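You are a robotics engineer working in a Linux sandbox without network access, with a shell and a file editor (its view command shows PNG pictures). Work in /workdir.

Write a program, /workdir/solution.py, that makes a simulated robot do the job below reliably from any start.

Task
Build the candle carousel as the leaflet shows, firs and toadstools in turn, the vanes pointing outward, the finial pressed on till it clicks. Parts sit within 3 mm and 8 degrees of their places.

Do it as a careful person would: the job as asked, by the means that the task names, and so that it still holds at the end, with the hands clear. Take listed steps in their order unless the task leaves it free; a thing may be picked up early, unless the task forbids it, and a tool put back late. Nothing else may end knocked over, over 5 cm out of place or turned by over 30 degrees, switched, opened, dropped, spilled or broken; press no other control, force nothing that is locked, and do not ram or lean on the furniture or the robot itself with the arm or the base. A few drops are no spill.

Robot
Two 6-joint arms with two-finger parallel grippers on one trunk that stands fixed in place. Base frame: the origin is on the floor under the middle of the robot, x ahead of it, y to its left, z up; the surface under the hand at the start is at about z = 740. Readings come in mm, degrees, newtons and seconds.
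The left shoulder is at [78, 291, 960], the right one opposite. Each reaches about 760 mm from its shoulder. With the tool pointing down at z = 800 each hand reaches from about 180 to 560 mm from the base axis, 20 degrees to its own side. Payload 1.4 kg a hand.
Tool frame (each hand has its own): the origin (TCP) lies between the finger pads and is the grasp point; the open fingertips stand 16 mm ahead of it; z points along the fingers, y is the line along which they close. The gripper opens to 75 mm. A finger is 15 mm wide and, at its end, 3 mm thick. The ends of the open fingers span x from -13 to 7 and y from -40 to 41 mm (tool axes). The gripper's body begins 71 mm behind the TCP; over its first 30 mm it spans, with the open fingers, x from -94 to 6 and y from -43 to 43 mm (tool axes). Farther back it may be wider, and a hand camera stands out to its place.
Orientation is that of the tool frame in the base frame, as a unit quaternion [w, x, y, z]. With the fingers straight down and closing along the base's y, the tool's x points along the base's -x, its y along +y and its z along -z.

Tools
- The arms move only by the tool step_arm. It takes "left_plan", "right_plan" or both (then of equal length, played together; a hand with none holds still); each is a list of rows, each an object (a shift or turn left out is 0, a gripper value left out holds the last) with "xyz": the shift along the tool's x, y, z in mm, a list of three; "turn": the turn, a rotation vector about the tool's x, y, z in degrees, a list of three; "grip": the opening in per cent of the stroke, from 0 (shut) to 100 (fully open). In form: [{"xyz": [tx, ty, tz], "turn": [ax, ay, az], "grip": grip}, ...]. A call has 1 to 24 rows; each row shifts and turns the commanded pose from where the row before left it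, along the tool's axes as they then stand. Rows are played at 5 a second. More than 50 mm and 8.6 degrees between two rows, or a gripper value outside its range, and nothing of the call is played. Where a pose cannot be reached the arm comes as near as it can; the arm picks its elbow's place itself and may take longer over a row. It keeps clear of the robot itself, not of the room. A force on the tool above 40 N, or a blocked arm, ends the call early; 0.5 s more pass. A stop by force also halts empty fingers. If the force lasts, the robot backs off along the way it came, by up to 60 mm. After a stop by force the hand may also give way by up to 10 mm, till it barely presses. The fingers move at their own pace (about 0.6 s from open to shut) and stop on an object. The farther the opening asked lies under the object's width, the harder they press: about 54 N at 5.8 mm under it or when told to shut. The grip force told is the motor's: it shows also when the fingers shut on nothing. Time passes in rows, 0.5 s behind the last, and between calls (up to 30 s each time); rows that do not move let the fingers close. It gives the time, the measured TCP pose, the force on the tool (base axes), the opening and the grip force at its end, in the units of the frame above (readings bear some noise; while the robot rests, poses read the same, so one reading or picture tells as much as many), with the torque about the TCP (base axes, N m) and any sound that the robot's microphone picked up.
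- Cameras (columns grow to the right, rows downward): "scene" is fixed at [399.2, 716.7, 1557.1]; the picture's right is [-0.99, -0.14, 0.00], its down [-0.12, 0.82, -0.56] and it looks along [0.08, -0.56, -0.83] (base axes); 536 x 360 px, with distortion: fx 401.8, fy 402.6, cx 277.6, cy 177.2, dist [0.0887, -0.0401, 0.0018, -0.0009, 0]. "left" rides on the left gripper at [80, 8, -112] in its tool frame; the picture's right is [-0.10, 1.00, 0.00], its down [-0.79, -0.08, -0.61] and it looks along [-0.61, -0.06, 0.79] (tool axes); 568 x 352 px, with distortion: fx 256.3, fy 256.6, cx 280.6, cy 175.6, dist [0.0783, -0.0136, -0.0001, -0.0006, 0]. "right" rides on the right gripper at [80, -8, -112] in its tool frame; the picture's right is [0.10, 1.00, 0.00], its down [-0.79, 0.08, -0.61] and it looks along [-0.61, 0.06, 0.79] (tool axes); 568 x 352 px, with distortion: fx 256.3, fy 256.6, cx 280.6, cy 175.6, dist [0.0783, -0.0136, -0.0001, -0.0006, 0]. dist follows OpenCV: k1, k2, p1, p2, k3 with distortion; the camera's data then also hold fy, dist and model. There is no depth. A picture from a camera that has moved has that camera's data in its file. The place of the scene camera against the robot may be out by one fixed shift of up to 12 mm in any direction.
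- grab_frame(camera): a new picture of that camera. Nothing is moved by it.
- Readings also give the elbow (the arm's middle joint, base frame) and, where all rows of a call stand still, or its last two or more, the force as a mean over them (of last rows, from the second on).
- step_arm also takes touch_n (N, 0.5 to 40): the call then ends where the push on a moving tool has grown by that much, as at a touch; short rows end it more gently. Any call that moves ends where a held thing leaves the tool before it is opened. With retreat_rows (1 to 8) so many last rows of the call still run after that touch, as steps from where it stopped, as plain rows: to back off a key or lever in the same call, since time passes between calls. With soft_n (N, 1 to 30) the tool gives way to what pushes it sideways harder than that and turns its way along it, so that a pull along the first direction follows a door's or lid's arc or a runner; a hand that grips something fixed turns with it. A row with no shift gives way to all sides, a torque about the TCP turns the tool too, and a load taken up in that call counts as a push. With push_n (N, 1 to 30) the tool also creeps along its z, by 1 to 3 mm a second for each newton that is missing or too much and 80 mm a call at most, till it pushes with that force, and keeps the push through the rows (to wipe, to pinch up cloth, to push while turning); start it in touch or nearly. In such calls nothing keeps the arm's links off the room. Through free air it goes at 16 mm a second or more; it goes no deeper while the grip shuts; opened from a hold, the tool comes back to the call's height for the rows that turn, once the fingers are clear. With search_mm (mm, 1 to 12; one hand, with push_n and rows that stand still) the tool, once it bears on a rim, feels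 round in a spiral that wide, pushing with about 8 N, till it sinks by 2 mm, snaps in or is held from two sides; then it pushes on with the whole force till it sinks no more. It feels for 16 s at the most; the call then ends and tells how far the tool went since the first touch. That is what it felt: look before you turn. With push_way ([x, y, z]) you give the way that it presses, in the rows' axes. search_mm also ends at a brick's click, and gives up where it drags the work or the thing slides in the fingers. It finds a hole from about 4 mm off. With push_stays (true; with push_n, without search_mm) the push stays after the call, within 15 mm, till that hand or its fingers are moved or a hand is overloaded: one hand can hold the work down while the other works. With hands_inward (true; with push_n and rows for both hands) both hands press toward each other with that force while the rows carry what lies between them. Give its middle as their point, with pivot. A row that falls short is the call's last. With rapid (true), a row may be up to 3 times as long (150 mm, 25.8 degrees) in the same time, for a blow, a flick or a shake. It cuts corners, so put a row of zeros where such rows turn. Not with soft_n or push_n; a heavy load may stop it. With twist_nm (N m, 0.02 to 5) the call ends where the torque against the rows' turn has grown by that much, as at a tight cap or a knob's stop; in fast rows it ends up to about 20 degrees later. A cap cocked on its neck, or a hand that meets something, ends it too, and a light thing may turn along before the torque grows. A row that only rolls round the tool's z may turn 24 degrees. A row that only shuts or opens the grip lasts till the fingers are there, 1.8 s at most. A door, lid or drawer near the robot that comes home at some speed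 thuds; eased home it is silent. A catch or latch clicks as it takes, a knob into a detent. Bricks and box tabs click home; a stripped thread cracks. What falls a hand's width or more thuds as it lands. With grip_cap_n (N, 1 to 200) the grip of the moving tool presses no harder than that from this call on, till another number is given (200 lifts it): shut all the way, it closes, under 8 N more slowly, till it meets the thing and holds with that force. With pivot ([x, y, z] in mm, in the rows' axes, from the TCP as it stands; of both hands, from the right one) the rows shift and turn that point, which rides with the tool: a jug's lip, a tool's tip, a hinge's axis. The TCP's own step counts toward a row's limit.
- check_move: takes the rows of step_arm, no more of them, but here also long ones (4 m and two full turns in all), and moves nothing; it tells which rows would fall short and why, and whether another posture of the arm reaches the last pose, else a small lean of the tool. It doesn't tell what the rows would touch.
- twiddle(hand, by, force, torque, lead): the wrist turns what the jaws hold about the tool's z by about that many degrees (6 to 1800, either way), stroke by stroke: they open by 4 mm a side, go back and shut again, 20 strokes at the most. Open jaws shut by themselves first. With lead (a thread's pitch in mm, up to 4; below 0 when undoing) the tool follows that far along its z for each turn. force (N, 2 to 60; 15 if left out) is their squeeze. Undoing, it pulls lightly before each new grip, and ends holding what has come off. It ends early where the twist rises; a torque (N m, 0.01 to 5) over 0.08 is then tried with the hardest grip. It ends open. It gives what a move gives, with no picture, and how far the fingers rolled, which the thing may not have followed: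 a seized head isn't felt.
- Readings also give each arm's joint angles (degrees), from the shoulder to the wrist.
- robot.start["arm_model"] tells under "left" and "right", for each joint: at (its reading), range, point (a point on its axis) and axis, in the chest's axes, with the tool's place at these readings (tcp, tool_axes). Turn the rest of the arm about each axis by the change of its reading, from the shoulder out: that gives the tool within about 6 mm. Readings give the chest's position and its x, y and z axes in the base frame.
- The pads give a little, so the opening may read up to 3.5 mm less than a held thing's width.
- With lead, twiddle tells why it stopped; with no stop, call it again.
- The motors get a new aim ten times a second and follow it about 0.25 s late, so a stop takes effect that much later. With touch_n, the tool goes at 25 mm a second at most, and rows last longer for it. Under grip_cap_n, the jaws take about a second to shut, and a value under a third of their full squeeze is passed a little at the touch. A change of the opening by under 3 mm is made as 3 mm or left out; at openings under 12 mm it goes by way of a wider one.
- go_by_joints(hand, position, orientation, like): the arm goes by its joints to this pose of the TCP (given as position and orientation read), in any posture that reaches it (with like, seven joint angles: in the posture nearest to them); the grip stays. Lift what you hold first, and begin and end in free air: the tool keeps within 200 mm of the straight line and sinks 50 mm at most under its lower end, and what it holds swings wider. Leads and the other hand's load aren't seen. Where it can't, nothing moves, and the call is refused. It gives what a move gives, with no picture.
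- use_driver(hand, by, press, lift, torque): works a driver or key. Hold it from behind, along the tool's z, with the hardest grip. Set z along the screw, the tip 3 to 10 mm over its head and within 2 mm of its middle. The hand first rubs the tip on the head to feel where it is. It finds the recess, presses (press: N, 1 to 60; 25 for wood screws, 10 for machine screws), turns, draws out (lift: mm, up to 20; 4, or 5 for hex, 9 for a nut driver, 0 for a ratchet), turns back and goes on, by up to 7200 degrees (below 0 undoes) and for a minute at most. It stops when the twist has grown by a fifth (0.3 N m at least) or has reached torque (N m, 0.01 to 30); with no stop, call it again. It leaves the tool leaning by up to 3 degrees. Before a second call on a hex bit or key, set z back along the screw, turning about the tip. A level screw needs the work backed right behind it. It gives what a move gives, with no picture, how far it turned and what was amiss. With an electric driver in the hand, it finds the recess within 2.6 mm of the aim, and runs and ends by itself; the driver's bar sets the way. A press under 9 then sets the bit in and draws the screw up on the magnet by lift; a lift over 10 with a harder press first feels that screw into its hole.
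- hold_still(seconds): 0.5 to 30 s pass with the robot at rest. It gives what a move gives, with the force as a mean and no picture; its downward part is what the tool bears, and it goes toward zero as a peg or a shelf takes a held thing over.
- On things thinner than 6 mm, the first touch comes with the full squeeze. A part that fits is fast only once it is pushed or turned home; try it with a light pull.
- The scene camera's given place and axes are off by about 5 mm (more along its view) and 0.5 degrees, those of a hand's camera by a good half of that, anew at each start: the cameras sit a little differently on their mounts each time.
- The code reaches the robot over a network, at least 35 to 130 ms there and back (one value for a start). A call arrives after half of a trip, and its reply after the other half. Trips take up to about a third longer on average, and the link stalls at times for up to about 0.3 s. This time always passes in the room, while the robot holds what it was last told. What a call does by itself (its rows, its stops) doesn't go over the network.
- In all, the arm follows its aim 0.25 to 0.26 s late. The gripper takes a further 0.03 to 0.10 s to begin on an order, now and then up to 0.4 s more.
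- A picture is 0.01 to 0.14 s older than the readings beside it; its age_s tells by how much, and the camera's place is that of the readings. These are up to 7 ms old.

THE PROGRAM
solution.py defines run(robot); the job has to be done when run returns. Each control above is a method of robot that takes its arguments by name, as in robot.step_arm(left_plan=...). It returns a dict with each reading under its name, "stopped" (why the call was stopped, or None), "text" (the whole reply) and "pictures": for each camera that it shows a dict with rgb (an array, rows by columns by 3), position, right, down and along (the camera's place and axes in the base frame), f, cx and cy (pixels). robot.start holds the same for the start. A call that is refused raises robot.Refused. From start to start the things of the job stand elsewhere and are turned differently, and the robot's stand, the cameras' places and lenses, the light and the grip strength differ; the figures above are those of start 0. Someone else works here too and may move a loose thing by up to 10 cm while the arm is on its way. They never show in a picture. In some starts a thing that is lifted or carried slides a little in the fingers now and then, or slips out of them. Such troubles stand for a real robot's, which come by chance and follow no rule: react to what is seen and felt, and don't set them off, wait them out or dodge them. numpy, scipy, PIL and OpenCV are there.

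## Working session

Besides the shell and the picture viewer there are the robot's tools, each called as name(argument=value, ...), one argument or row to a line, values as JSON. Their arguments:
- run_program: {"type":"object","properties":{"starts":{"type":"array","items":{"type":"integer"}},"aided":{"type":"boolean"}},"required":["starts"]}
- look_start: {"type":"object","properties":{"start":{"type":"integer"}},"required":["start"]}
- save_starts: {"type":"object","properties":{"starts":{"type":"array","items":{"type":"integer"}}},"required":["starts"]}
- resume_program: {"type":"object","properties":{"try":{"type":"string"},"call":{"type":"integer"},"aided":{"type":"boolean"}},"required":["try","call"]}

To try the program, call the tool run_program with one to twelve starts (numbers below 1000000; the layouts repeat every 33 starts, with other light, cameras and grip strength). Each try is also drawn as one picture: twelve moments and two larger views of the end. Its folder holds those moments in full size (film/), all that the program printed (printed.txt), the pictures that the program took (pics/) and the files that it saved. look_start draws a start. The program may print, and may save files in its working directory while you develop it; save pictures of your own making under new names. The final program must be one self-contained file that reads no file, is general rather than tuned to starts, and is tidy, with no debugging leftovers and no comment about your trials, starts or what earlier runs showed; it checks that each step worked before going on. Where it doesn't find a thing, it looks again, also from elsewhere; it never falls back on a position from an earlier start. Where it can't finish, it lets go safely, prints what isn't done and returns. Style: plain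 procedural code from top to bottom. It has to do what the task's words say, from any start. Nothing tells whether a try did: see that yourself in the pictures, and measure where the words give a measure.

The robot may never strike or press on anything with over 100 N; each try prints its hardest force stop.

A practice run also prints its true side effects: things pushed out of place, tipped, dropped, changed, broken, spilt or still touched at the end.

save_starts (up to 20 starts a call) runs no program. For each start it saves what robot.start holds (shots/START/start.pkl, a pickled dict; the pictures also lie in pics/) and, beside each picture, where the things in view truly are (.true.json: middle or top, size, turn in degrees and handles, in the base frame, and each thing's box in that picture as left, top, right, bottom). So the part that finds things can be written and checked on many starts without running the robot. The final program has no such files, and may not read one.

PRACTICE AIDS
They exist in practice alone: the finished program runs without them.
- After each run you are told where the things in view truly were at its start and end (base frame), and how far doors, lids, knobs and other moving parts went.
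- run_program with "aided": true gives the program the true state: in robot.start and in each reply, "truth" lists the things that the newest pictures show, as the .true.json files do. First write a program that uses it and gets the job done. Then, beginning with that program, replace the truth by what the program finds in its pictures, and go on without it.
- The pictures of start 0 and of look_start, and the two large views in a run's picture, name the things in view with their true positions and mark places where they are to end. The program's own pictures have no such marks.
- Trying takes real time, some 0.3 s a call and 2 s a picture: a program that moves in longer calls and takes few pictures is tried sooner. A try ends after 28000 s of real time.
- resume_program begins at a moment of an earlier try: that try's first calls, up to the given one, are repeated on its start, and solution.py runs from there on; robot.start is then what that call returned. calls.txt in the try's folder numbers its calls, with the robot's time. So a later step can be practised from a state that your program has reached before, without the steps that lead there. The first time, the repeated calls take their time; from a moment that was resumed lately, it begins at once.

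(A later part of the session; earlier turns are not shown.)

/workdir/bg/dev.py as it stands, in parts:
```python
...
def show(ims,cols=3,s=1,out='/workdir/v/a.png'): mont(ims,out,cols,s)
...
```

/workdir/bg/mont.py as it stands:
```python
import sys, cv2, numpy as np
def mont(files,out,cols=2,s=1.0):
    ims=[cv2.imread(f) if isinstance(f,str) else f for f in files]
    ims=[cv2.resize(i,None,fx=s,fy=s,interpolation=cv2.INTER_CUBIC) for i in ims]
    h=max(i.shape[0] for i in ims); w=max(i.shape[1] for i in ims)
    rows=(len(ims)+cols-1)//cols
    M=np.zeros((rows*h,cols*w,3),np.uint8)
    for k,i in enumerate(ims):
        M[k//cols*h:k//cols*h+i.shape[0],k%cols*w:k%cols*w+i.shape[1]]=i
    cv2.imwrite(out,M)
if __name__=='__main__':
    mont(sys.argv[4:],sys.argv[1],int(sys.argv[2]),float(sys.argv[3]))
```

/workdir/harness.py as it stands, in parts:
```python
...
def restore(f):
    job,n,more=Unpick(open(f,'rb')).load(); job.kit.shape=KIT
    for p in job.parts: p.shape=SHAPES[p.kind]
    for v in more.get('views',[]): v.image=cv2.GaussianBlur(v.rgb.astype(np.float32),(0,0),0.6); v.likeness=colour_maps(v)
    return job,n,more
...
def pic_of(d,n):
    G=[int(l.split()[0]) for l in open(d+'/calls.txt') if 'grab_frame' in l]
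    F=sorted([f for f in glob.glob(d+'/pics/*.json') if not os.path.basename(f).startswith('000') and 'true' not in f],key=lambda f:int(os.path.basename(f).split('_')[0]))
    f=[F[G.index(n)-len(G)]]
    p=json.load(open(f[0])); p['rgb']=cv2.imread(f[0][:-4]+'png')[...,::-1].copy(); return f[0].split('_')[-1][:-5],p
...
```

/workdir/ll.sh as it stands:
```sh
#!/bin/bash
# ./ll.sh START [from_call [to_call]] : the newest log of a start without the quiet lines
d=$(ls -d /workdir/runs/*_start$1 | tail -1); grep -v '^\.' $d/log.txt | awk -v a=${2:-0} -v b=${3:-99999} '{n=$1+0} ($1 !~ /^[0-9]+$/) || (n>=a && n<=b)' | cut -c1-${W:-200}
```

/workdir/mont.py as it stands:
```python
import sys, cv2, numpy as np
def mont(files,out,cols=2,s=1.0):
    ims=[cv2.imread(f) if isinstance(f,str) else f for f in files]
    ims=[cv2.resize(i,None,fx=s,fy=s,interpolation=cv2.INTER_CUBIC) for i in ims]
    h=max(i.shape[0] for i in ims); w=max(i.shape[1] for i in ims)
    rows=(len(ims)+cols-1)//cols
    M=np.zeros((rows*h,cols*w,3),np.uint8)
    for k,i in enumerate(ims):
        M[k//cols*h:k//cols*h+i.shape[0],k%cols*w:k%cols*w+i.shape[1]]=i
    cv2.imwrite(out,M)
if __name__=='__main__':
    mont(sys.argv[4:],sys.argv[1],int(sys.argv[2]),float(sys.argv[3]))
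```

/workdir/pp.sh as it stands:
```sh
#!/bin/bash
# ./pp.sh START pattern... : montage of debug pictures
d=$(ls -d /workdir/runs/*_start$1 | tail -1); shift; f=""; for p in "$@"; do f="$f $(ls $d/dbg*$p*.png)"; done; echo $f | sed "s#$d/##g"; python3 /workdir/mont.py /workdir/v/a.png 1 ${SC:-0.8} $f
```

```bash
cd /workdir; ./ll.sh 67 | cut -c1-170 | head -170
```

```text
 2 -- 1s cpu2 149MB 0 seated
 18 look left [((0.0), 80), ((0.0), 79)] [0. 0. 0. 0. 0. 0.]
 20 look left [((0.0), 56), ((0.0), 57)] [0. 0. 0. 0. 0. 0.]
 28 look left [((0.0), 42), ((0.0), 42)] [0. 0. 0. 0. 0. 0.]
 35 look right [((0.08), 929), ((0.07), 981)] [0. 0. 0. 0. 0. 0.]
 56 survey 22 [] [('fir', (0.58)), ('vane', (0.57)), ('vane', (0.56)), ('fir', (0.56)), ('finial', (0.52))]
 56 -- 173s cpu68 461MB 0 seated
 56 fetch turntable left 0 0.0 4 at[1.17 -0.98 69.29] w13.8 tilt50 [102. 185. 75.] 0
 59 before turntable 0.93 143 True [0.3 0.1 -0.1 0.4 -0.1 -3.7]
 62 reached turntable 1 [-0.7 0. -0.1]
 65 hold turntable [(0.94)] 89 12.8 [-0.2 -0. -0.1 -0.2 0. 0.2]
 65 -- 187s cpu71 461MB 0 seated
 66 hold turntable [(0.94)] 89 12.8 [0. 0. -0.1 -0. -0. 0. ]
 66 deliver turntable left 0.1 None
 70 hold turntable [(0.7), (0.52)] 283 12.8 [-0. 0.4 -2. -1.3 -1. 2.2]
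 70 hold turntable [(0.71), (0.61)] 280 12.8 [0.1 0. -0.1 -0.4 0.1 -0.1]
 73 hold turntable [(0.74), (0.39)] 290 12.8 [-0.1 -0.1 0.7 0.7 0. -0.9]
 73 find_held [(0.31), (0.66), (0.36)] [0.3 -0.6 2.1 3.4 1. -0.6]
 80 hold turntable [(0.7), (0.49)] 293 12.8 [-0.1 0.2 -1. -0.8 -0.7 0.7]
 83 hold turntable [(0.64), (0.39)] 289 12.8 [-0. 0.1 -0.4 -0.2 -0.4 0. ]
 83 find_held [(0.75), (0.32), (0.34)] [0.2 -0.2 1.5 2.5 0.9 -0.2]
 86 hold turntable [(0.75), (0.46)] 287 12.8 [-0.1 0.1 -0.8 -0.7 -0.6 0.7]
 86 line_up [-6.2 -1.3 -1.7] [-0. 0.8 -1.4] [1.1 1.4 1.5] [-0.9 -2.2 0.1] [-0.2 0.1 -0.5]
 89 hold turntable [(0.67), (0.45)] 296 12.8 [-0. 0.1 -0.9 -0.8 -0.5 0.6]
 89 entry [3.7 -0.8 1.9] [-0.3 0.1 1. ]
 92 hold turntable [(0.65), (0.44)] 296 12.8 [0. 0.1 -0.3 -0.2 -0.1 0. ]
 92 find_held [(0.74), (0.76), (0.48)] [0.2 -0.2 1.7 2.8 1.2 -0.2]
 92 entry [6. -6.1 0.6] [0.2 -1. 0.3]
 102 hold turntable [(0.74), (0.4)] 296 12.8 [-0.1 0. -0. 0.2 -0.2 -0.3]
 102 find_held [(0.65), (0.35), (0.67)] [0.1 -0.1 0.9 2.8 0.5 0.7]
 106 hold turntable [(0.68), (0.46)] 290 12.8 [-0.2 0.2 -1.5 -1.3 -1.1 1.3]
 109 hold turntable [(0.6), (0.38)] 294 12.8 [-0.1 0.2 -0.7 -0.5 -0.5 0.3]
 109 find_held [(0.74), (0.37), (0.32), (0.66)] [0.3 -0. 1.3 1.1 1.1 -1.2]
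 118 hold turntable [(0.73), (0.52)] 293 12.8 [-0.1 0.1 -1.5 -1.2 -0.9 1.2]
 118 line_up [-3.2 5.4 -0.7] [-1.6 -2.8 -0.7] [1.1 1.8 2.3] [-0.5 -0.8 -0.2] [-0.4 -2.8 -0.2] [-0.6 -1.8 -0.6] [1.1 0.8 0.3]
 121 entry [1.2 1.2 0.1] [-1.2 0.2 2. ]
 124 entry [-0.3 0.5 -14.6] [-1.3 1.4 -0.5]
 128 pushed 3 [0. 0.3 0.3 0.1 0.3 0.5] [-0.8 0.2 2.6] False [-32. 43. 5. -4. 7. -9.]
 134 spin turntable -3.0 [0.3 0.3 0.3 0.33] 0.3
 134 left turntable 0.73 380 [0.1 0.2 0.2 0.2 -0. 2.2] []
 138 spin turntable 3.0 [0.33 0.4 0.4 0.68] 0.4
 138 -- 260s cpu78 461MB 1 seated
 138 fetch toadstool right 0 1.0 46 at[1.51 0.27 30.29] w24.8 tilt50 [-194. 224. 20.] 0
 144 before toadstool 0.69 92 True [-0.2 0. 0. 0.2 0.1 0.1]
 153 reached toadstool 0.6 [0.1 1.2 0.2]
 156 hold toadstool [(0.65)] 87 23.5 [-0.5 0.1 0.1 1.4 0.3 -2.1]
 156 -- 286s cpu89 461MB 1 seated
 157 hold toadstool [(0.64)] 86 23.5 [-0.1 0. 0.1 -0.1 0.1 -0.3]
 157 deliver toadstool right 1.1 None
 161 hold toadstool [(0.73), (0.0)] 86 23.5 [-0.2 0. 0.2 -0.3 -0.1 -0.3]
 161 hold toadstool [(0.74), (0.0)] 86 23.5 [-0. -0. 0.1 -0.4 0. -0.3]
 179 line_up [-0.9 -2.4 2.9] [0.9 0.9 0. ] [0.6 -1.8 0.1] [1.8 0.4 2.4] [0.6 -2.3 0.4] [-0.1 -0.1 0.5]
 182 entry [0.3 0.8 -4.8] [0.6 -0.3 0.5]
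 186 pushed 3 [0.1 2.8 0.5 0.6 0.9 6.2] [-1.2 -0.2 4.8] False [31. 45. 7. -8. 10. -5.]
 192 left toadstool 0.7 82 [-1. -4.8 0.6 -0.7 0.6 6.4] [([1.36, 0.76, 7.66, 3.2 , 0.69, -170.03])]
 192 SETBACK the toadstool does not sit right
 192 -- 322s cpu94 461MB 1 seated
 192 fetch toadstool left 1 2.0 46 at[1.33 0.77 30.29] w24.8 tilt50 [-92. 279. 20.] 0
 196 before toadstool 0.0 0 True [0. 0. 0. 0. 0. 0.]
 199 look left [((0.0), 0), ((0.0), 75)] [0. 0. 0. 0. 0. 0.]
 199 reached toadstool 1 [0.3 -0.2 1. ]
 202 hold toadstool [(0.0)] 0 23.5 [0. 0. 0. -0. 0. -0.]
 202 -- 348s cpu105 461MB 1 seated
 203 hold toadstool [(0.0)] 0 23.5 [-0. 0. 0. -0. -0. -0.]
 203 deliver toadstool left 1.5 None
 207 hold toadstool [(0.0), (0.45)] 32 23.5 [0.1 -0.1 1.2 -0.7 -0.8 0.8]
 207 find_held [(0.45), (0.47)] [-0. 0. 1.6 -1.4 0.2 1.6]
 207 spin turntable -6.0 [0.46 0.52 0.53 0.57] 0.41
 207 hold toadstool [(0.0), (0.48)] 33 23.5 [0. 0.1 0.2 -0.7 0.2 0.7]
 211 hold toadstool [(0.0), (0.27)] 23 23.5 [-0.1 0.1 -0.1 -0.1 -0. 0.1]
 211 find_held [(0.37), (0.28)] [2.1 -0.4 2.5 -1.4 1.8 1.7]
 215 hold toadstool [(0.0), (0.29)] 32 23.5 [0.4 -0. 0.4 -0.1 0.2 0.1]
 215 find_held [(0.4), (0.35)] [3.7 -0.4 3.2 -1.3 -0.1 1.7]
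 219 hold toadstool [(0.0), (0.17)] 33 23.5 [0.1 0. 0.1 0. -0.1 0. ]
 219 find_held [(0.12), (0.28)] [-6.7 -0.3 -4.5 -7.4 0.1 -6.4]
 223 hold toadstool [(0.0), (0.43)] 26 23.5 [-0.1 0. -0.3 -0. 0.1 -0. ]
 223 find_held [(0.38), (0.29)] [0.6 0.9 1.7 -5.3 4.6 6.2]
 227 hold toadstool [(0.0), (0.29)] 29 23.5 [0. 0. 0.2 -0.2 0.3 0.1]
 227 find_held [(0.42), (0.3)] [-0.2 0.4 0.2 -3.9 1.9 5. ]
 231 hold toadstool [(0.0), (0.41)] 24 23.5 [0.1 -0. -0. -0.1 0.2 -0.1]
 231 find_held [(0.24), (0.32), (0.2), (0.08)] [2.7 -1.4 1.6 12.9 -1. -7.3]
 235 hold toadstool [(0.0), (0.29)] 22 23.5 [0.2 -0. 0.2 -0. 0. 0.1]
 235 find_held [(0.34), (0.35)] [0.9 0.8 4.3 -0.6 -3. 1. ]
 235 line_up [-1.9 -1.7 -0.4] [-0.7 1.4 -5.9] [1.6 0.4 8.5] [3.2 4.2 1.8] [6.9 4.2 2.2] [-3.6 -3.7 -4.2] [0.8 -6.9 -6.8]
 238 hold toadstool [(0.0), (0.45)] 13 23.5 [0.1 0. -0. -0. -0. 0. ]
 238 entry [1. -6.8 -5. ] [-0.3 0.2 0.3]
 242 hold toadstool [(0.0), (0.31)] 7 23.5 [-0.1 0. 0.1 -0. -0.1 0. ]
 242 pushed 3 [3.7 -8.3 -0. -1.2 -0.9 -6. ] [1. 0.8 3.7] False [-16. 47. 1. -1. -44. 22.]
 244 SETBACK the toadstool does not go home
 244 -- 391s cpu111 461MB 1 seated
 245 hold toadstool [(0.0)] 0 23.5 [0. 0. -0. 0. -0. 0.]
 245 deliver toadstool left 1.1 None
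 250 hold toadstool [(0.0), (0.2)] 44 23.5 [-1.1 0.6 -1.3 -1. -0.5 0.7]
 250 find_held [(0.18), (0.27), (0.18)] [-5.5 3.8 -6.5 24.2 3.4 10.8]
 250 spin turntable -3.0 [0.42 0.42 0.52 0.53] 0.42
 250 hold toadstool [(0.0), (0.31)] 34 23.5 [-0.4 0.2 -0.2 -0.4 0.8 0.3]
 250 find_held [(0.25), (0.19)] [0.8 -0. 0.2 -1.5 -0.1 2.1]
 254 hold toadstool [(0.0), (0.43)] 26 23.5 [-0.3 0.1 -0. -0. -0.2 0. ]
 254 find_held [(0.35), (0.42)] [-1.2 1.9 0.9 6.3 2.5 -1.3]
 258 hold toadstool [(0.0), (0.43)] 21 23.5 [-0.1 -0. 0.1 -0. -0. 0. ]
 258 find_held [(0.32), (0.22)] [-0.3 -0.1 0.4 0.1 0.1 0. ]
 258 line_up [-0.4 -2. 2. ] [-0.1 -0.4 0.6]
 261 hold toadstool [(0.0), (0.17)] 15 23.5 [-0.4 0.1 0.1 -0. -0.3 0. ]
 261 entry [1.5 -0.1 -1.9] [0. 0.6 2.2]
 265 hold toadstool [(0.0), (0.01)] 4 23.5 [0. 0. -0. 0. -0. -0.]
 265 pushed 3 [2. 0.5 -0.3 -0.2 -1.1 9.7] [0. 0.6 3.9] False [-32. 41. 20. -27. 18. -18.]
 271 left toadstool 0.77 32 [-2.2 -1.1 -0. -0.3 2.6 10.2] [([0.95, 0.54, 7.71, -2.4 , 1.67, 174.56])]
 271 -- 418s cpu114 461MB 2 seated
 271 fetch toadstool right 2 2.0 44 at[1.21 -0.44 30.53] w24.8 tilt40 [-33. -1. 53.] 3
 275 before toadstool 0.68 82 True [-0.9 4.5 0.6 -2.8 0.2 0. ]
 281 reached toadstool 0.8 [0.3 -1.9 0.5]
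 284 hold toadstool [(0.7)] 82 23.2 [-0.6 -0.1 0.4 -2.3 0.5 1.9]
 284 -- 432s cpu119 461MB 2 seated
 285 hold toadstool [(0.72)] 83 23.2 [-0.2 -0. 0.2 -0.1 0.2 0.1]
 285 deliver toadstool right 1.8 None
 290 hold toadstool [(0.65), (0.0)] 83 23.2 [0.1 0.2 -0.1 0.1 -0. -0.3]
 290 hold toadstool [(0.65), (0.0)] 82 23.2 [0. -0. -0.1 -0.1 -0. -0.2]
 308 line_up [-0.9 2.1 4.7] [-1.4 0.2 -1.5] [1.2 0.8 1. ] [1. -0.5 1.9] [-0.7 -1.4 -1.7] [0.6 -0.5 1.6]
 311 entry [0.3 0. -4.4] [-0.3 -0.4 0.6]
 315 hold toadstool [(0.0), (0.56)] 72 23.5 [-0. -0. 0.1 0.1 0.3 -0.1]
 315 pushed 3 [0.8 0.4 0.4 -2.3 -0.6 -9.6] [0.4 -0.6 4.8] False [26. 54. -18. 23. 20. -31.]
 321 left toadstool 0.64 71 [-1.9 -1.7 -0.3 -0.1 0.7 -9.8] [([0.3 , 0.72, 7.89, 1.45, 2.3 , -174.99])]
 321 SETBACK the toadstool does not sit right
 321 -- 473s cpu123 461MB 2 seated
 321 fetch fir left 2 7.0 42 at[5.57 3.21 26.66] w24.4 tilt40 [-98. 212. 27.] 0
 325 before fir 0.0 0 True [0. 0. 0. 0. 0. 0.]
 328 look left [((0.0), 0), ((0.0), 63)] [0. 0. 0. 0. 0. 0.]
 328 reached fir 1 [-1.5 -0.7 1.2]
 331 look left [((0.0), 0), ((0.0), 78)] [0. 0. 0. 0. 0. 0.]
 331 hold fir [(0.0)] 0 23.0 [-0. -0. 0. 0. 0. 0.]
 331 -- 488s cpu128 461MB 2 seated
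 332 look left [((0.0), 0), ((0.0), 77)] [0. 0. 0. 0. 0. 0.]
 332 hold fir [(0.0)] 0 23.0 [0. -0. 0. -0. -0. -0.]
 332 deliver fir left 2.7 None
 336 hold fir [(0.0), (0.27)] 40 23.0 [-0.7 0.1 -1.3 0.4 1. -0.4]
 336 find_held [(0.27), (0.28), (0.16)] [-0.6 0.1 -1.7 0.6 0.8 -0.6]
 336 hold fir [(0.0), (0.27)] 40 23.0 [0. -0. -0. 0.1 0.2 -0.1]
 336 find_held [(0.28), (0.2)] [-0.2 0. 0.1 0.1 0.4 -0.1]
 339 hold fir [(0.0), (0.26)] 36 23.0 [-0.2 -0. 0.4 -0.1 -0.3 0.1]
 339 find_held [(0.28), (0.3), (0.28)] [-0.5 0.2 1. -2.2 0.6 2. ]
 343 hold fir [(0.0), (0.28)] 39 23.0 [-0.2 0. 0.2 -0. -0. 0. ]
 343 find_held [(0.29), (0.19), (0.27)] [-0.6 0.1 0.5 -0.6 0.9 0.5]
 343 line_up [1.6 0.9 1.8] [0.5 0.6 1.6]
 346 hold fir [(0.0), (0.25)] 35 23.0 [-0.1 0. -0.2 0. -0. -0. ]
 346 find_held [(0.14), (0.17)] [0.1 0.2 1. -0.6 2.4 0.1]
 346 entry [-0.2 -0. -2.2] [-0.9 -1.4 3.3]
 350 hold fir [(0.0), (0.09)] 28 23.0 [-0.1 0. 0. 0. 0. -0. ]
 350 find_held [(0.05), (0.09)] [-0.5 -0.1 0.8 -0.5 0.2 0.5]
 350 pushed 3 [0.6 -0.3 -1.2 2.4 4.1 -4.4] [-2.4 0.4 5.9] False [-37. 44. 2. 7. 20. -27.]
 356 left fir 0.66 88 [0.1 1.7 0.8 -0.7 0.6 -4.9] [([0.56, 1.38, 7.9 , 2.93, 1.44, -168.2 ])]
 356 -- 519s cpu132 461MB 3 seated
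 356 fetch toadstool right 3 7.0 46 at[1.53 -0. 30.29] w24.8 tilt50 [4. -32. 53.] 2
 360 before toadstool 0.66 80 True [2.2 -0.3 1.1 -0.5 0.8 0.1]
 360 weak candle 0.24 56
 366 reached toadstool 0.8 [-0.5 0.2 0.8]
 369 hold toadstool [(0.58)] 86 23.2 [-0.4 0.2 -0.7 1.1 -0.1 -1.3]
 369 -- 531s cpu135 461MB 3 seated
 370 hold toadstool [(0.59)] 87 23.2 [0. 0.1 -0.1 -0. -0.1 -0. ]
 370 deliver toadstool right 2.9 None
 374 hold toadstool [(0.68), (0.0)] 87 23.2 [-0. 0.1 0.2 -0.1 0.2 -0.1]
 374 hold toadstool [(0.67), (0.0)] 86 23.2 [-0. 0. 0. -0.1 0.1 -0.1]
 389 line_up [-0.4 0.7 4. ] [-0.9 0.7 1.6] [0.8 0.1 1.2] [1.1 0.8 1.1] [0.1 0.7 0.3]
 392 entry [0.4 0.7 -0.5] [-0.5 -0.7 1.5]
 395 entry [0.3 0.2 -7. ] [-2.2 -0.5 1.6]
 399 hold toadstool [(0.0), (0.59)] 75 23.2 [-0.1 -0. 0. 0. 0.1 -0. ]
 399 pushed 3 [0.5 0.4 0.6 -1.2 -2.1 -5.8] [0.4 0. 4.8] False [21. 60. -28. 30. 41. -46.]
 405 left toadstool 0.62 80 [-0.5 -0.6 0.4 -0.6 0.4 -5.5] [([-0.01, 0.69, 7.91, 1.13, 2.45, -163.31])]
 405 -- 570s cpu138 461MB 4 seated
 415 -- 578s cpu139 461MB 4 seated
 415 fetch fir left 6 13.0 89 at[-5.25 3.03 34. ] w20.4 tilt60 [-6. 367. 28.] 0
```

```bash
cd /workdir; ./pp.sh 67 0161 0202 0207 0331
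```

```text
dbg0161_over.png dbg0202_took.png dbg0207_over.png dbg0331_took.png
```

View /workdir/v/a.png

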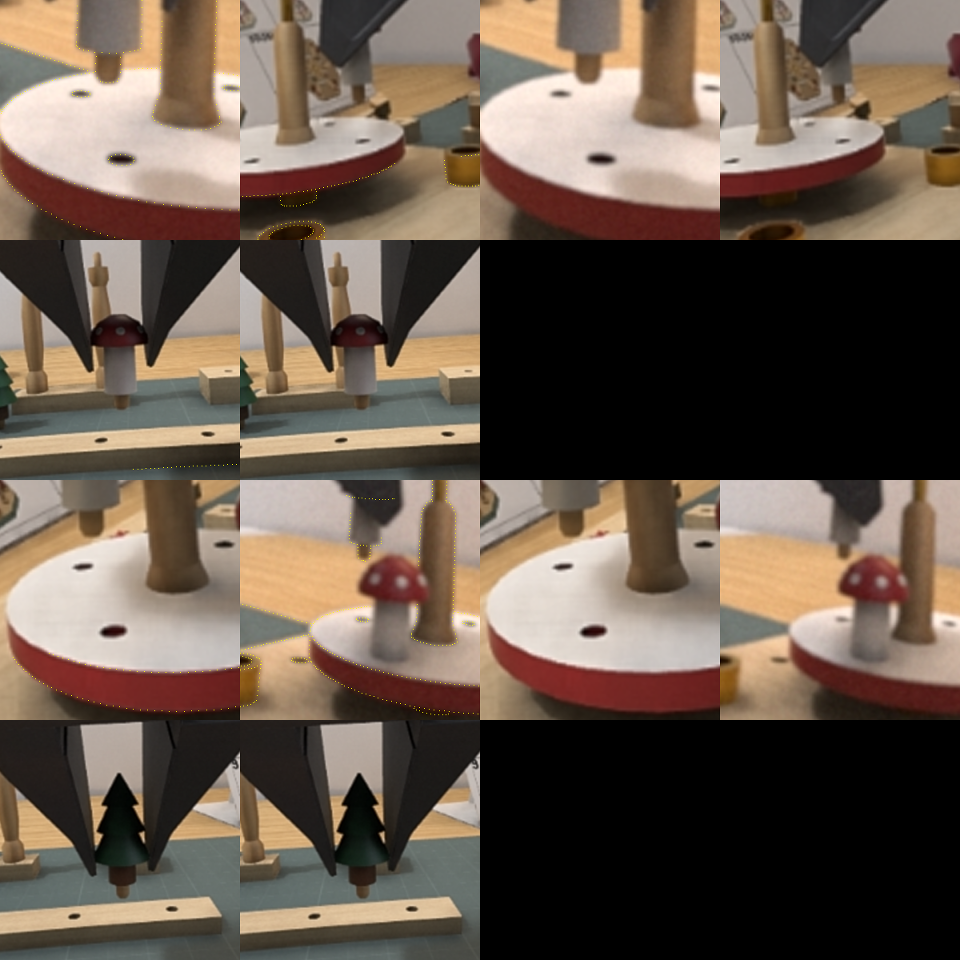

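```bash
cd /workdir; export OMP_NUM_THREADS=1; cat > t.py <<'E'
from harness import *
for d in sorted(glob.glob('runs/02[2-5]_start*')):
    c=sorted(glob.glob(d+'/ck*.pkl'))
    if len(c)<2: continue
    job,n,_=restore(c[1])
    print(d,[ (h.mount[:3,3].round(1).tolist()) for h in job.hands], job.stand.T[:3,3].round())
E
python3 t.py
```

```text
runs/022_start66 [[85.5, 8.3, -116.2], [76.4, -6.3, -109.1]] [-437.  -67. -748.]
runs/022_start69 [[80.3, 8.8, -110.3], [79.9, -4.5, -112.1]] [-486. -165. -746.]
runs/022_start71 [[82.0, 5.3, -113.4], [77.2, -8.2, -108.7]] [-587.  -17. -749.]
runs/022_start81 [[81.4, 8.4, -109.4], [82.0, -8.2, -110.3]] [-438.  -65. -748.]
runs/022_start93 [[82.4, 9.6, -111.9], [76.9, -8.5, -109.1]] [-438.  -67. -750.]
runs/022_start95 [[78.9, 11.5, -109.9], [75.0, -9.9, -109.8]] [-487.   33. -747.]
runs/024_start93 [[82.4, 9.6, -111.9], [76.9, -8.5, -109.1]] [-439.  -66. -750.]
runs/025_start67 [[82.0, 5.1, -117.9], [78.9, -5.4, -104.1]] [-536.  -14. -746.]
runs/025_start74 [[79.7, 4.2, -107.5], [80.8, -10.2, -115.7]] [-538. -166. -750.]
runs/025_start77 [[83.0, 5.8, -113.6], [85.1, -9.5, -115.8]] [-488.  -66. -748.]
runs/025_start84 [[79.4, 5.3, -113.8], [81.7, -8.8, -113.5]] [-537.  -67. -748.]
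runs/025_start91 [[82.5, 9.0, -106.9], [78.8, -5.7, -108.3]] [-488.  -15. -750.]
runs/025_start97 [[81.6, 10.1, -112.8], [80.2, -9.4, -111.3]] [-542.   37. -748.]
```

```bash
cd /workdir; ./ll.sh 91 | grep -vE ' hold | reached | before |find_held| -- ' | cut -c1-150 | sed -n 1,150p
```

```text
 57 survey 26 [] []
 57 fetch turntable left 0 0.0 4 at[-1.51 0.27 69.29] w13.8 tilt50 [88. 188. 75.] 0
 67 deliver turntable left 0.2 None
 86 line_up [-5.8 1.4 0.2] [1.4 0.1 0.7] [-1.8 0. -0.9] [0.4 0.9 0.4] [-0.2 0.7 -1.1]
 89 entry [0.1 0.4 -3.8] [-0.1 -0.1 0.1]
 93 pushed 3 [0.4 -0.3 0. -0.1 -0.3 0.1] [-0.8 2. 3.1] False [-34. 32. 25. -20. -3. 1.]
 99 spin turntable 0.0 [0.43 0.48 0.49 0.49] 0.49
 99 left turntable 0.77 789 [0.4 -0.3 0.1 -0.1 -0.2 0.1] []
 103 fetch toadstool left 0 1.0 44 at[-0.44 -1.21 30.53] w24.8 tilt40 [1. 294. 20.] 0
 113 deliver toadstool left 0.7 None
 132 line_up [-1.9 -0.4 2.8] [-0.3 0.8 -1.1] [0.6 -2.1 0.4] [0.5 -1.4 0.9] [-0.1 -0.5 1.5]
 135 entry [-0.3 0.2 -5.7] [-0.2 -0.1 1.9]
 139 pushed 3 [0.2 -0.1 0.3 0.6 0.8 2.1] [-0.4 1.3 5.6] False [-37. 30. 26. -11. 5. -3.]
 145 left toadstool 0.73 137 [0.2 0. 0.4 0.2 -0.1 2.6] [([0.7 , -0.41, 7.86, -0.44, -2.4 , -33.03])]
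 145 fetch toadstool right 1 4.0 46 at[1.33 -0.77 30.29] w24.8 tilt50 [-205. 119. 20.] 0
 156 deliver toadstool right 4.2 None
 182 line_up [0.6 -1.8 -0.3] [-1.1 0.8 2.3] [-0.7 0.3 -3. ] [-1.9 0.3 0.4] [2.6 1.5 2.4] [1.6 0.8 1.7] [-0.2 0.7 -3. ]
 185 entry [-0.4 0.4 -4.4] [2.4 1. 0.9]
 189 pushed 3 [0.2 0.5 0.6 -1.7 -3.4 -1.1] [-1.1 -0.3 3.3] False [24. 63. -38. 54. 48. -77.]
 195 left toadstool 0.79 108 [-0.3 0.8 0.3 0.8 -0. -1.2] [([-0.36, 0.1 , 7.89, 0.08, 0.22, -31.06])]
 195 fetch fir left 2 5.0 34 at[0.3 1.71 28.85] w24.4 tilt10 [-95. 415. 19.] 0
 207 deliver fir left 3.9 None
 220 line_up [-1.6 0.2 2.3] [0.9 -0.4 2.2] [-0.4 0.6 -2.5]
 223 entry [0.5 0.1 -0.6] [-0.2 0.1 0. ]
 226 entry [-0.6 0.1 -6.7] [-0.8 0. -1. ]
 230 pushed 3 [-0.4 -0.3 0.8 1.5 -0.8 1. ] [-2. 0.9 3.2] False [-22. 58. -31. 56. -12. -82.]
 236 left fir 0.58 159 [-0.4 -0.2 0.7 0.6 0. 1.2] [([-0.14, -0.43, 7.86, -2.11, 0.74, -31.99])]
 236 fetch fir left 2 5.0 34 at[-0. -1.74 28.85] w24.4 tilt10 [-88. 239. 28.] 0
 250 deliver fir left 8.7 None
 252 SETBACK the right camera cannot see the place of the fir
 253 deliver fir left 15.1 None
 254 SETBACK the right camera cannot see the place of the fir
 255 deliver fir left 28.9 None
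 256 SETBACK the right camera cannot see the place of the fir
 257 deliver fir left 42.7 None
 258 SETBACK the right camera cannot see the place of the fir
 259 deliver fir left 51.2 None
 260 SETBACK the right camera cannot see the place of the fir
 261 deliver fir left 65.8 None
 262 SETBACK the right camera cannot see the place of the fir
 263 deliver fir left 78.4 (70, 'at[3.76 -0. 0.16] w11.6 tilt160')
 269 look right [((0.0), 0), ((0.0), 78)] [0. 0. 0. 0. 0. 0.]
 296 deliver fir right inf (36, 'at[1.12 -6.33 26.66] w24.4 tilt40')
 301 look left [((0.0), 0), ((0.0), 0)] [0. 0. 0. 0. 0. 0.]
 305 look left [((0.0), 0), ((0.0), 0)] [0. 0. 0. 0. 0. 0.]
 309 look left [((0.0), 0), ((0.0), 0)] [0. 0. 0. 0. 0. 0.]
 311 look left [((0.0), 0), ((0.0), 0)] [0. 0. 0. 0. 0. 0.]
 317 look left [((0.0), 0), ((0.0), 0)] [0. 0. 0. 0. 0. 0.]
 320 look left [((0.0), 0), ((0.0), 0)] [0. 0. 0. 0. 0. 0.]
 320 deliver fir left 4.4 None
 341 line_up [-2.6 -1.2 6. ] [-0.8 0.7 -1.7] [-0.7 1.3 -1.3] [1. 0. 1.4] [0.6 0.4 -0.1]
 344 entry [-0.4 0.6 -3.1] [1.1 -1.8 0.4]
 348 pushed 3 [0. 0.1 0.8 -2.8 0.7 -4.6] [-1.6 0.6 3.7] False [-55. 55. -11. 35. 39. 97.]
 354 left fir 0.66 203 [-0.1 -0. 0.6 -0.1 0.4 -4.4] [([0.3 , 0.36, 7.83, 1.7 , -0.48, -25.73])]
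 354 fetch pillar left 0 0.0 22 at[-1.29 0. 63.53] w15.1 tilt40 [37. 297. 61.] 0
 369 deliver pillar left 0.2 None
 382 line_up [-1.9 -0.3 3.3] [-1.1 0.5 0.2] [0.2 0.1 -0.2]
 385 entry [-0.1 0.4 -5.8] [0.2 0.1 0.8]
 389 pushed 3 [0.4 -0.2 0.1 -0. -0.1 0.2] [-0.9 0.9 5.8] False [-27. 30. 22. -4. -3. 2.]
 395 left pillar 0.77 268 [0.7 -0.2 -0.1 0.1 0.2 0. ] []
 395 fetch pillar left 0 2.0 22 at[-1.27 -0.22 63.53] w15.1 tilt40 [37. 353. 61.] 0
 406 deliver pillar left 2.1 None
 424 line_up [-2.7 -0.3 2.8] [-0.5 1.5 -0.7] [0.8 -1.6 1.6] [-0. -0.5 2.2]
 427 entry [-0.2 -0.2 -7. ] [0.8 -1. 0.1]
 431 pushed 3 [0.3 -0.5 0.2 0.3 -0.4 -0. ] [-0.7 1. 5.1] False [-47. 52. -20. 30. 31. -50.]
 437 left pillar 0.76 294 [-0. -0.1 0. -0.1 0.3 -0.5] []
 437 fetch candle left 0 0.0 32 at[-0.52 0.44 46.88] w13.8 tilt20 [-164. 75. 32.] 0
 449 deliver candle left 0.2 None
 459 line_up [-2.6 1.5 3.3] [-0.5 0.5 -2.6]
 462 entry [0.4 0.1 -3.8] [1.3 -0.8 0.5]
 466 pushed 3 [0.8 -0.5 -0.4 -0.1 -0.2 -0.1] [-1.3 -0.2 3.9] False [-26. 55. -28. 40. -2. 3.]
 472 left candle 0.88 111 [0.9 -0.6 -0.4 -0.4 -0.6 -0. ] []
 472 fetch candle right 0 0.0 34 at[-0.64 -0.77 46.73] w13.8 tilt30 [-164. -25. 32.] 0
 483 deliver candle right 0.2 None
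 496 line_up [-1.7 -0.4 2.5] [2.3 -0.2 0.9] [-0. 0.6 0.5]
 499 entry [0.3 0.6 -4.9] [0.1 -0.2 0.9]
 503 pushed 3 [0.8 0.7 -0.2 0.4 -0.2 -0.1] [-0.7 -0.9 5.2] False [45. 47. -12. 25. 2. -4.]
 509 left candle 0.82 131 [1.1 0.7 0.4 1.2 -1. -0.2] []
 509 fetch candle right 0 0.0 34 at[-0.64 -0.77 46.73] w13.8 tilt30 [-163. 25. 31.] 0
 526 deliver candle right 0.2 None
 543 line_up [-1.3 1.8 2.6] [0.3 -2.4 1. ] [-0.3 1.3 0.4] [-0.2 0.8 0. ]
 546 entry [-0.1 0.3 -5.4] [0. 0.3 1.4]
 550 pushed 3 [0.6 0.6 -0.1 0.4 -0.5 0.5] [0.4 -0.5 7.1] False [35. 33. 15. 12. 2. -4.]
 556 left candle 0.85 139 [0.4 0.5 -0.2 0.3 0.1 0.6] []
 556 fetch candle right 0 2.0 32 at[-0.52 -0.44 46.88] w13.8 tilt20 [-164. -75. 32.] 0
 571 deliver candle right 0.8 None
 584 line_up [-0.5 4. 2.1] [-3.2 -2.9 -2.3] [-0.1 -0.5 -4.1]
 587 entry [0.4 -0.2 -2.6] [2.4 2.2 -0.3]
 591 pushed 3 [0.6 0.4 -0.3 0.3 -0.8 0.2] [-3. -1.6 2.7] False [29. 63. -44. 50. 0. -1.]
 597 left candle 0.82 116 [0.6 0.4 -0. 0.5 -0.1 0.4] []
 597 fetch beam left 8 12.0 170 at[-48.59 0. 14.37] w18 tilt20 [-187. 351. 4.] 0
 615 deliver beam left 7.7 None
 620 spin turntable 0.0 [0.23 0.49 0.49 0.5 ] 0.49
 641 line_up [-0.7 3.1 0.7] [-0.2 -1.2 -1. ] [-1.2 -0.3 0.7] [-0.1 -1. 0.4] [1. 0.7 1.3] [-0.9 0.4 -1.2] [0.2 1.3 -2.5]
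 644 entry [0. 1.5 -5.3] [1.1 -0.1 0.8]
 658 line_up [-1.9 2.5 1.8] [0.1 -1.1 1.5] [0.5 0.7 -0.8] [-0.5 0.5 -0.6]
 661 look right [((0.0), 40), ((0.0), 79)] [0. 0. 0. 0. 0. 0.]
 661 entry [0.5 0.3 -3.4] [0.6 0.1 1.6]
 665 look right [((0.0), 11), ((0.0), 60)] [0. 0. 0. 0. 0. 0.]
 665 pushed 3 [0.4 -0.2 1.3 -1.1 -0.1 0. ] [-1.3 0.2 5.6] False [-18. 39. -8. 49. -21. -109.]
 668 look right [((0.0), 7), ((0.0), 57)] [0. 0. 0. 0. 0. 0.]
 668 pushed 6 [0.4 -0.1 0.6 -0.7 -0.1 0.1] [1.3 1.4 9.5] False [-18. 39. -8. 49. -21. -110.]
 674 left beam 0.8 256 [0.5 -1.6 6.9 -1.9 -0.2 -0. ] []
 674 SETBACK the beam does not sit right
 674 fetch beam right 3 7.0 77 at[30.25 -0. 13.59] w18 tilt30 [0. -1. 124.] 2
 688 deliver beam right 1.8 None
 706 line_up [-1. 3.5 -0.5] [0.2 -0.9 -0.3] [0.1 1. 0.2] [0. 0.3 -1.7]
 709 entry [-0.4 0.2 -3.9] [3.5 1.7 -0.5]
 720 line_up [-0.2 3.4 3.8] [-1.5 -1.1 -5.5] [-0.4 0.6 1.1]
 723 entry [-0.9 0.3 -5.2] [2.7 1.6 0.3]
 727 pushed 3 [-1. 0.1 0.2 0.1 -0.8 0.1] [1.3 -0.5 2.9] False [30. 48. -30. 55. 24. -57.]
 733 left beam 0.7 431 [1.4 2.5 6.1 0.4 -0.6 -0.3] []
 733 SETBACK the beam does not sit right
 733 fetch beam right 3 10.0 81 at[33.04 -0. 11.25] w18 tilt50 [1. 2. 123.] 1
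 744 deliver beam right 2.3 None
 748 spin turntable 0.0 [0.23 0.5 0.5 0.5 ] 0.5
 766 line_up [-0.5 5.7 5. ] [1.5 -2.3 -0.9] [-1.3 -0.6 -0.4] [1. 0.6 1.3] [1.4 -0.1 -0.3] [0.2 -0.1 -0.6]
 769 entry [0.6 0.1 -4. ] [0.1 0.2 0.6]
 792 line_up [1.3 3.4 2.7] [-0.1 -0.3 2.8] [0.6 0.8 -1.8] [0.5 -0.8 -0. ] [-1. 0.6 0.3] [0.7 -1. -0.3] [0. 0.5 -1.2]
 795 entry [-0.3 0.4 -4.3] [2.2 0.4 -0.6]
 799 pushed 3 [0.7 0.5 1. 0.4 -0.2 -0.3] [0. 0.3 4.6] False [23. 40. -7. 27. 47. -54.]
 805 left beam 0.66 371 [1.7 0. 5.9 1.5 0.4 1.1] []
 805 SETBACK the beam does not sit right
 805 fetch beam left 3 10.0 77 at[-30.25 0. 13.59] w18 tilt30 [2. -0. 123.] 2
 823 deliver beam left 1.9 None
 835 line_up [-2.5 4.4 -1.9] [0. 0. -1.]
 838 entry [-1.1 0.5 -7.2] [6.1 -2.6 0. ]
 849 line_up [-2.7 3.6 -1.5] [1.1 0.1 2.8] [0.3 -0. -0.2]
 852 entry [-0.4 0.2 -4.8] [0.1 -0.2 0.3]
 856 pushed 3 [0.1 -0.4 0.4 -0. -0.1 0.1] [-1.5 0.4 3.5] False [-27. 43. -20. 50. -27. 59.]
 862 left beam 0.78 390 [0.8 1.3 3. -0.7 0.2 -0.1] []
 862 SETBACK the beam does not sit right
 862 fetch beam left 3 10.0 63 at[15.91 0. 9.75] w18 tilt60 [1. 1. 120.] 1
 882 deliver beam left 2.5 None
 883 SETBACK the right camera cannot see the place of the beam
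 884 deliver beam left 16.9 None
 885 SETBACK the right camera cannot see the place of the beam
 886 deliver beam left 31.5 None
 887 SETBACK the right camera cannot see the place of the beam
 888 deliver beam left 46.0 (40, 'at[54.87 -0. 8.09] w18 tilt70')
 893 look left [((0.0), 0), ((0.0), 0)] [0. 0. 0. 0. 0. 0.]
 897 look left [((0.0), 0), ((0.0), 0)] [0. 0. 0. 0. 0. 0.]
 901 look left [((0.0), 0), ((0.0), 0)] [0. 0. 0. 0. 0. 0.]
 903 look left [((0.0), 0), ((0.0), 0)] [0. 0. 0. 0. 0. 0.]
 909 look left [((0.0), 0), ((0.0), 0)] [0. 0. 0. 0. 0. 0.]
 913 deliver beam right 7.9 None
 917 spin turntable 0.0 [0.3 0.46 0.46 0.47] 0.46
 923 line_up [3.2 3. 3. ] [-0.1 -0.4 0.8]
 926 entry [-0.9 -0.7 -5. ] [-0.3 -0.1 0.9]
 933 line_up [1.3 3.1 2.2] [-0.2 -0.2 0. ]
```

```bash
cd /workdir; export OMP_NUM_THREADS=1; W=220 ./ll.sh 91 655 675; grep -E '^\. (66[0-9]|67[0-4]) ' runs/025_start91/log.txt | cut -c1-160; sed -n '/^65[89] /,/^675 /p' runs/025_start91/texts.txt | cut -c1-150; cat > t.py <<'E'
from harness import *
d='/workdir/runs/025_start91'
ims=[]
for n in (660,661,667,668,673,674, 726,727,732,733):
    name,p=pic_of(d,n); ims.append(cv2.cvtColor(p['rgb'],cv2.COLOR_RGB2BGR)[::-1,::-1].copy())
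show(ims[2:],2,1)
E
python3 t.py
```

```text
 658 line_up [-1.9 2.5 1.8] [0.1 -1.1 1.5] [0.5 0.7 -0.8] [-0.5 0.5 -0.6]
 661 look right [((0.0), 40), ((0.0), 79)] [0. 0. 0. 0. 0. 0.]
 661 entry [0.5 0.3 -3.4] [0.6 0.1 1.6]
 665 look right [((0.0), 11), ((0.0), 60)] [0. 0. 0. 0. 0. 0.]
 665 pushed 3 [0.4 -0.2 1.3 -1.1 -0.1 0. ] [-1.3 0.2 5.6] False [-18. 39. -8. 49. -21. -109.]
 668 look right [((0.0), 7), ((0.0), 57)] [0. 0. 0. 0. 0. 0.]
 668 pushed 6 [0.4 -0.1 0.6 -0.7 -0.1 0.1] [1.3 1.4 9.5] False [-18. 39. -8. 49. -21. -110.]
 674 left beam 0.8 256 [0.5 -1.6 6.9 -1.9 -0.2 -0. ] []
 674 SETBACK the beam does not sit right
 674 -- 885s cpu191 465MB 11 seated
 674 fetch beam right 3 7.0 77 at[30.25 -0. 13.59] w18 tilt30 [0. -1. 124.] 2
. 660 look left [((0.71), 911)] [-0. -0.1 0.3 -0.1 -0. 0.1]
. 661 hold beam [(0.8), (0.8)] 253 16.9 [-0. 0. 0.2 -0. 0.1 -0.1]
. 664 look left [((0.7), 927)] [0.3 0.4 1.5 -0.3 -0.1 0.1]
. 665 hold beam [(0.86), (0.73)] 198 16.9 [0.1 0. 0. 0. 0. -0.1]
. 667 look left [((0.7), 922)] [0.2 -0.6 0.8 -0.1 0.1 -0.1]
. 668 hold beam [(0.82), (0.74)] 196 16.9 [-0. -0. 0.1 -0.1 0. 0. ]
. 673 look left [((0.72), 890)] [-0.9 -0.4 -3.9 0.4 0.2 -0.1]
. 674 look right [((0.0), 29), ((0.62), 206)] [1.2 1.6 6.8 -1.5 -0.2 0.9]
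659 step_arm ('left_plan', 2) 1305.9 16.9 22.6 [0.6, 0.1, 1.6] [-0.4, 0.5, 0.8] []
662 step_arm ('left_plan', 16) 1310.1 16.9 22.6 [0.0, -0.1, 3.1] [0.1, -0.8, 0.1] []
663 step_arm ('left_plan', 14) 1313.5 16.9 22.6 [-1.3, 0.2, 5.6] [-0.4, -0.7, 1.2] []
666 step_arm ('left_plan', 14) 1317.4 16.9 22.6 [1.3, 1.4, 9.5] [-0.5, -0.5, 0.4] []
669 step_arm ('left_plan', 14) 1321.3 16.9 22.6 [0.1, 0.0, 2.5] [-0.1, -0.3, 0.4] []
670 step_arm ('left_plan', 1) 1322.1 16.9 22.6 [1.4, 0.1, 1.6] [-0.4, -0.6, 0.7] []
671 step_arm ('left_plan', 1) 1323.1 26.8 22.6 [0.8, -0.3, 1.1] [-0.3, -0.6, -0.3] []
672 step_arm ('left_plan', 10) 1325.7 26.8 22.6 [0.3, 0.5, -0.4] [-0.6, -0.1, 0.5] []
675 step_arm ('left_plan', 20) 1333.3 26.8 22.6 [2.0, 0.8, 0.9] [1.1, -0.3, 0.1] []
```

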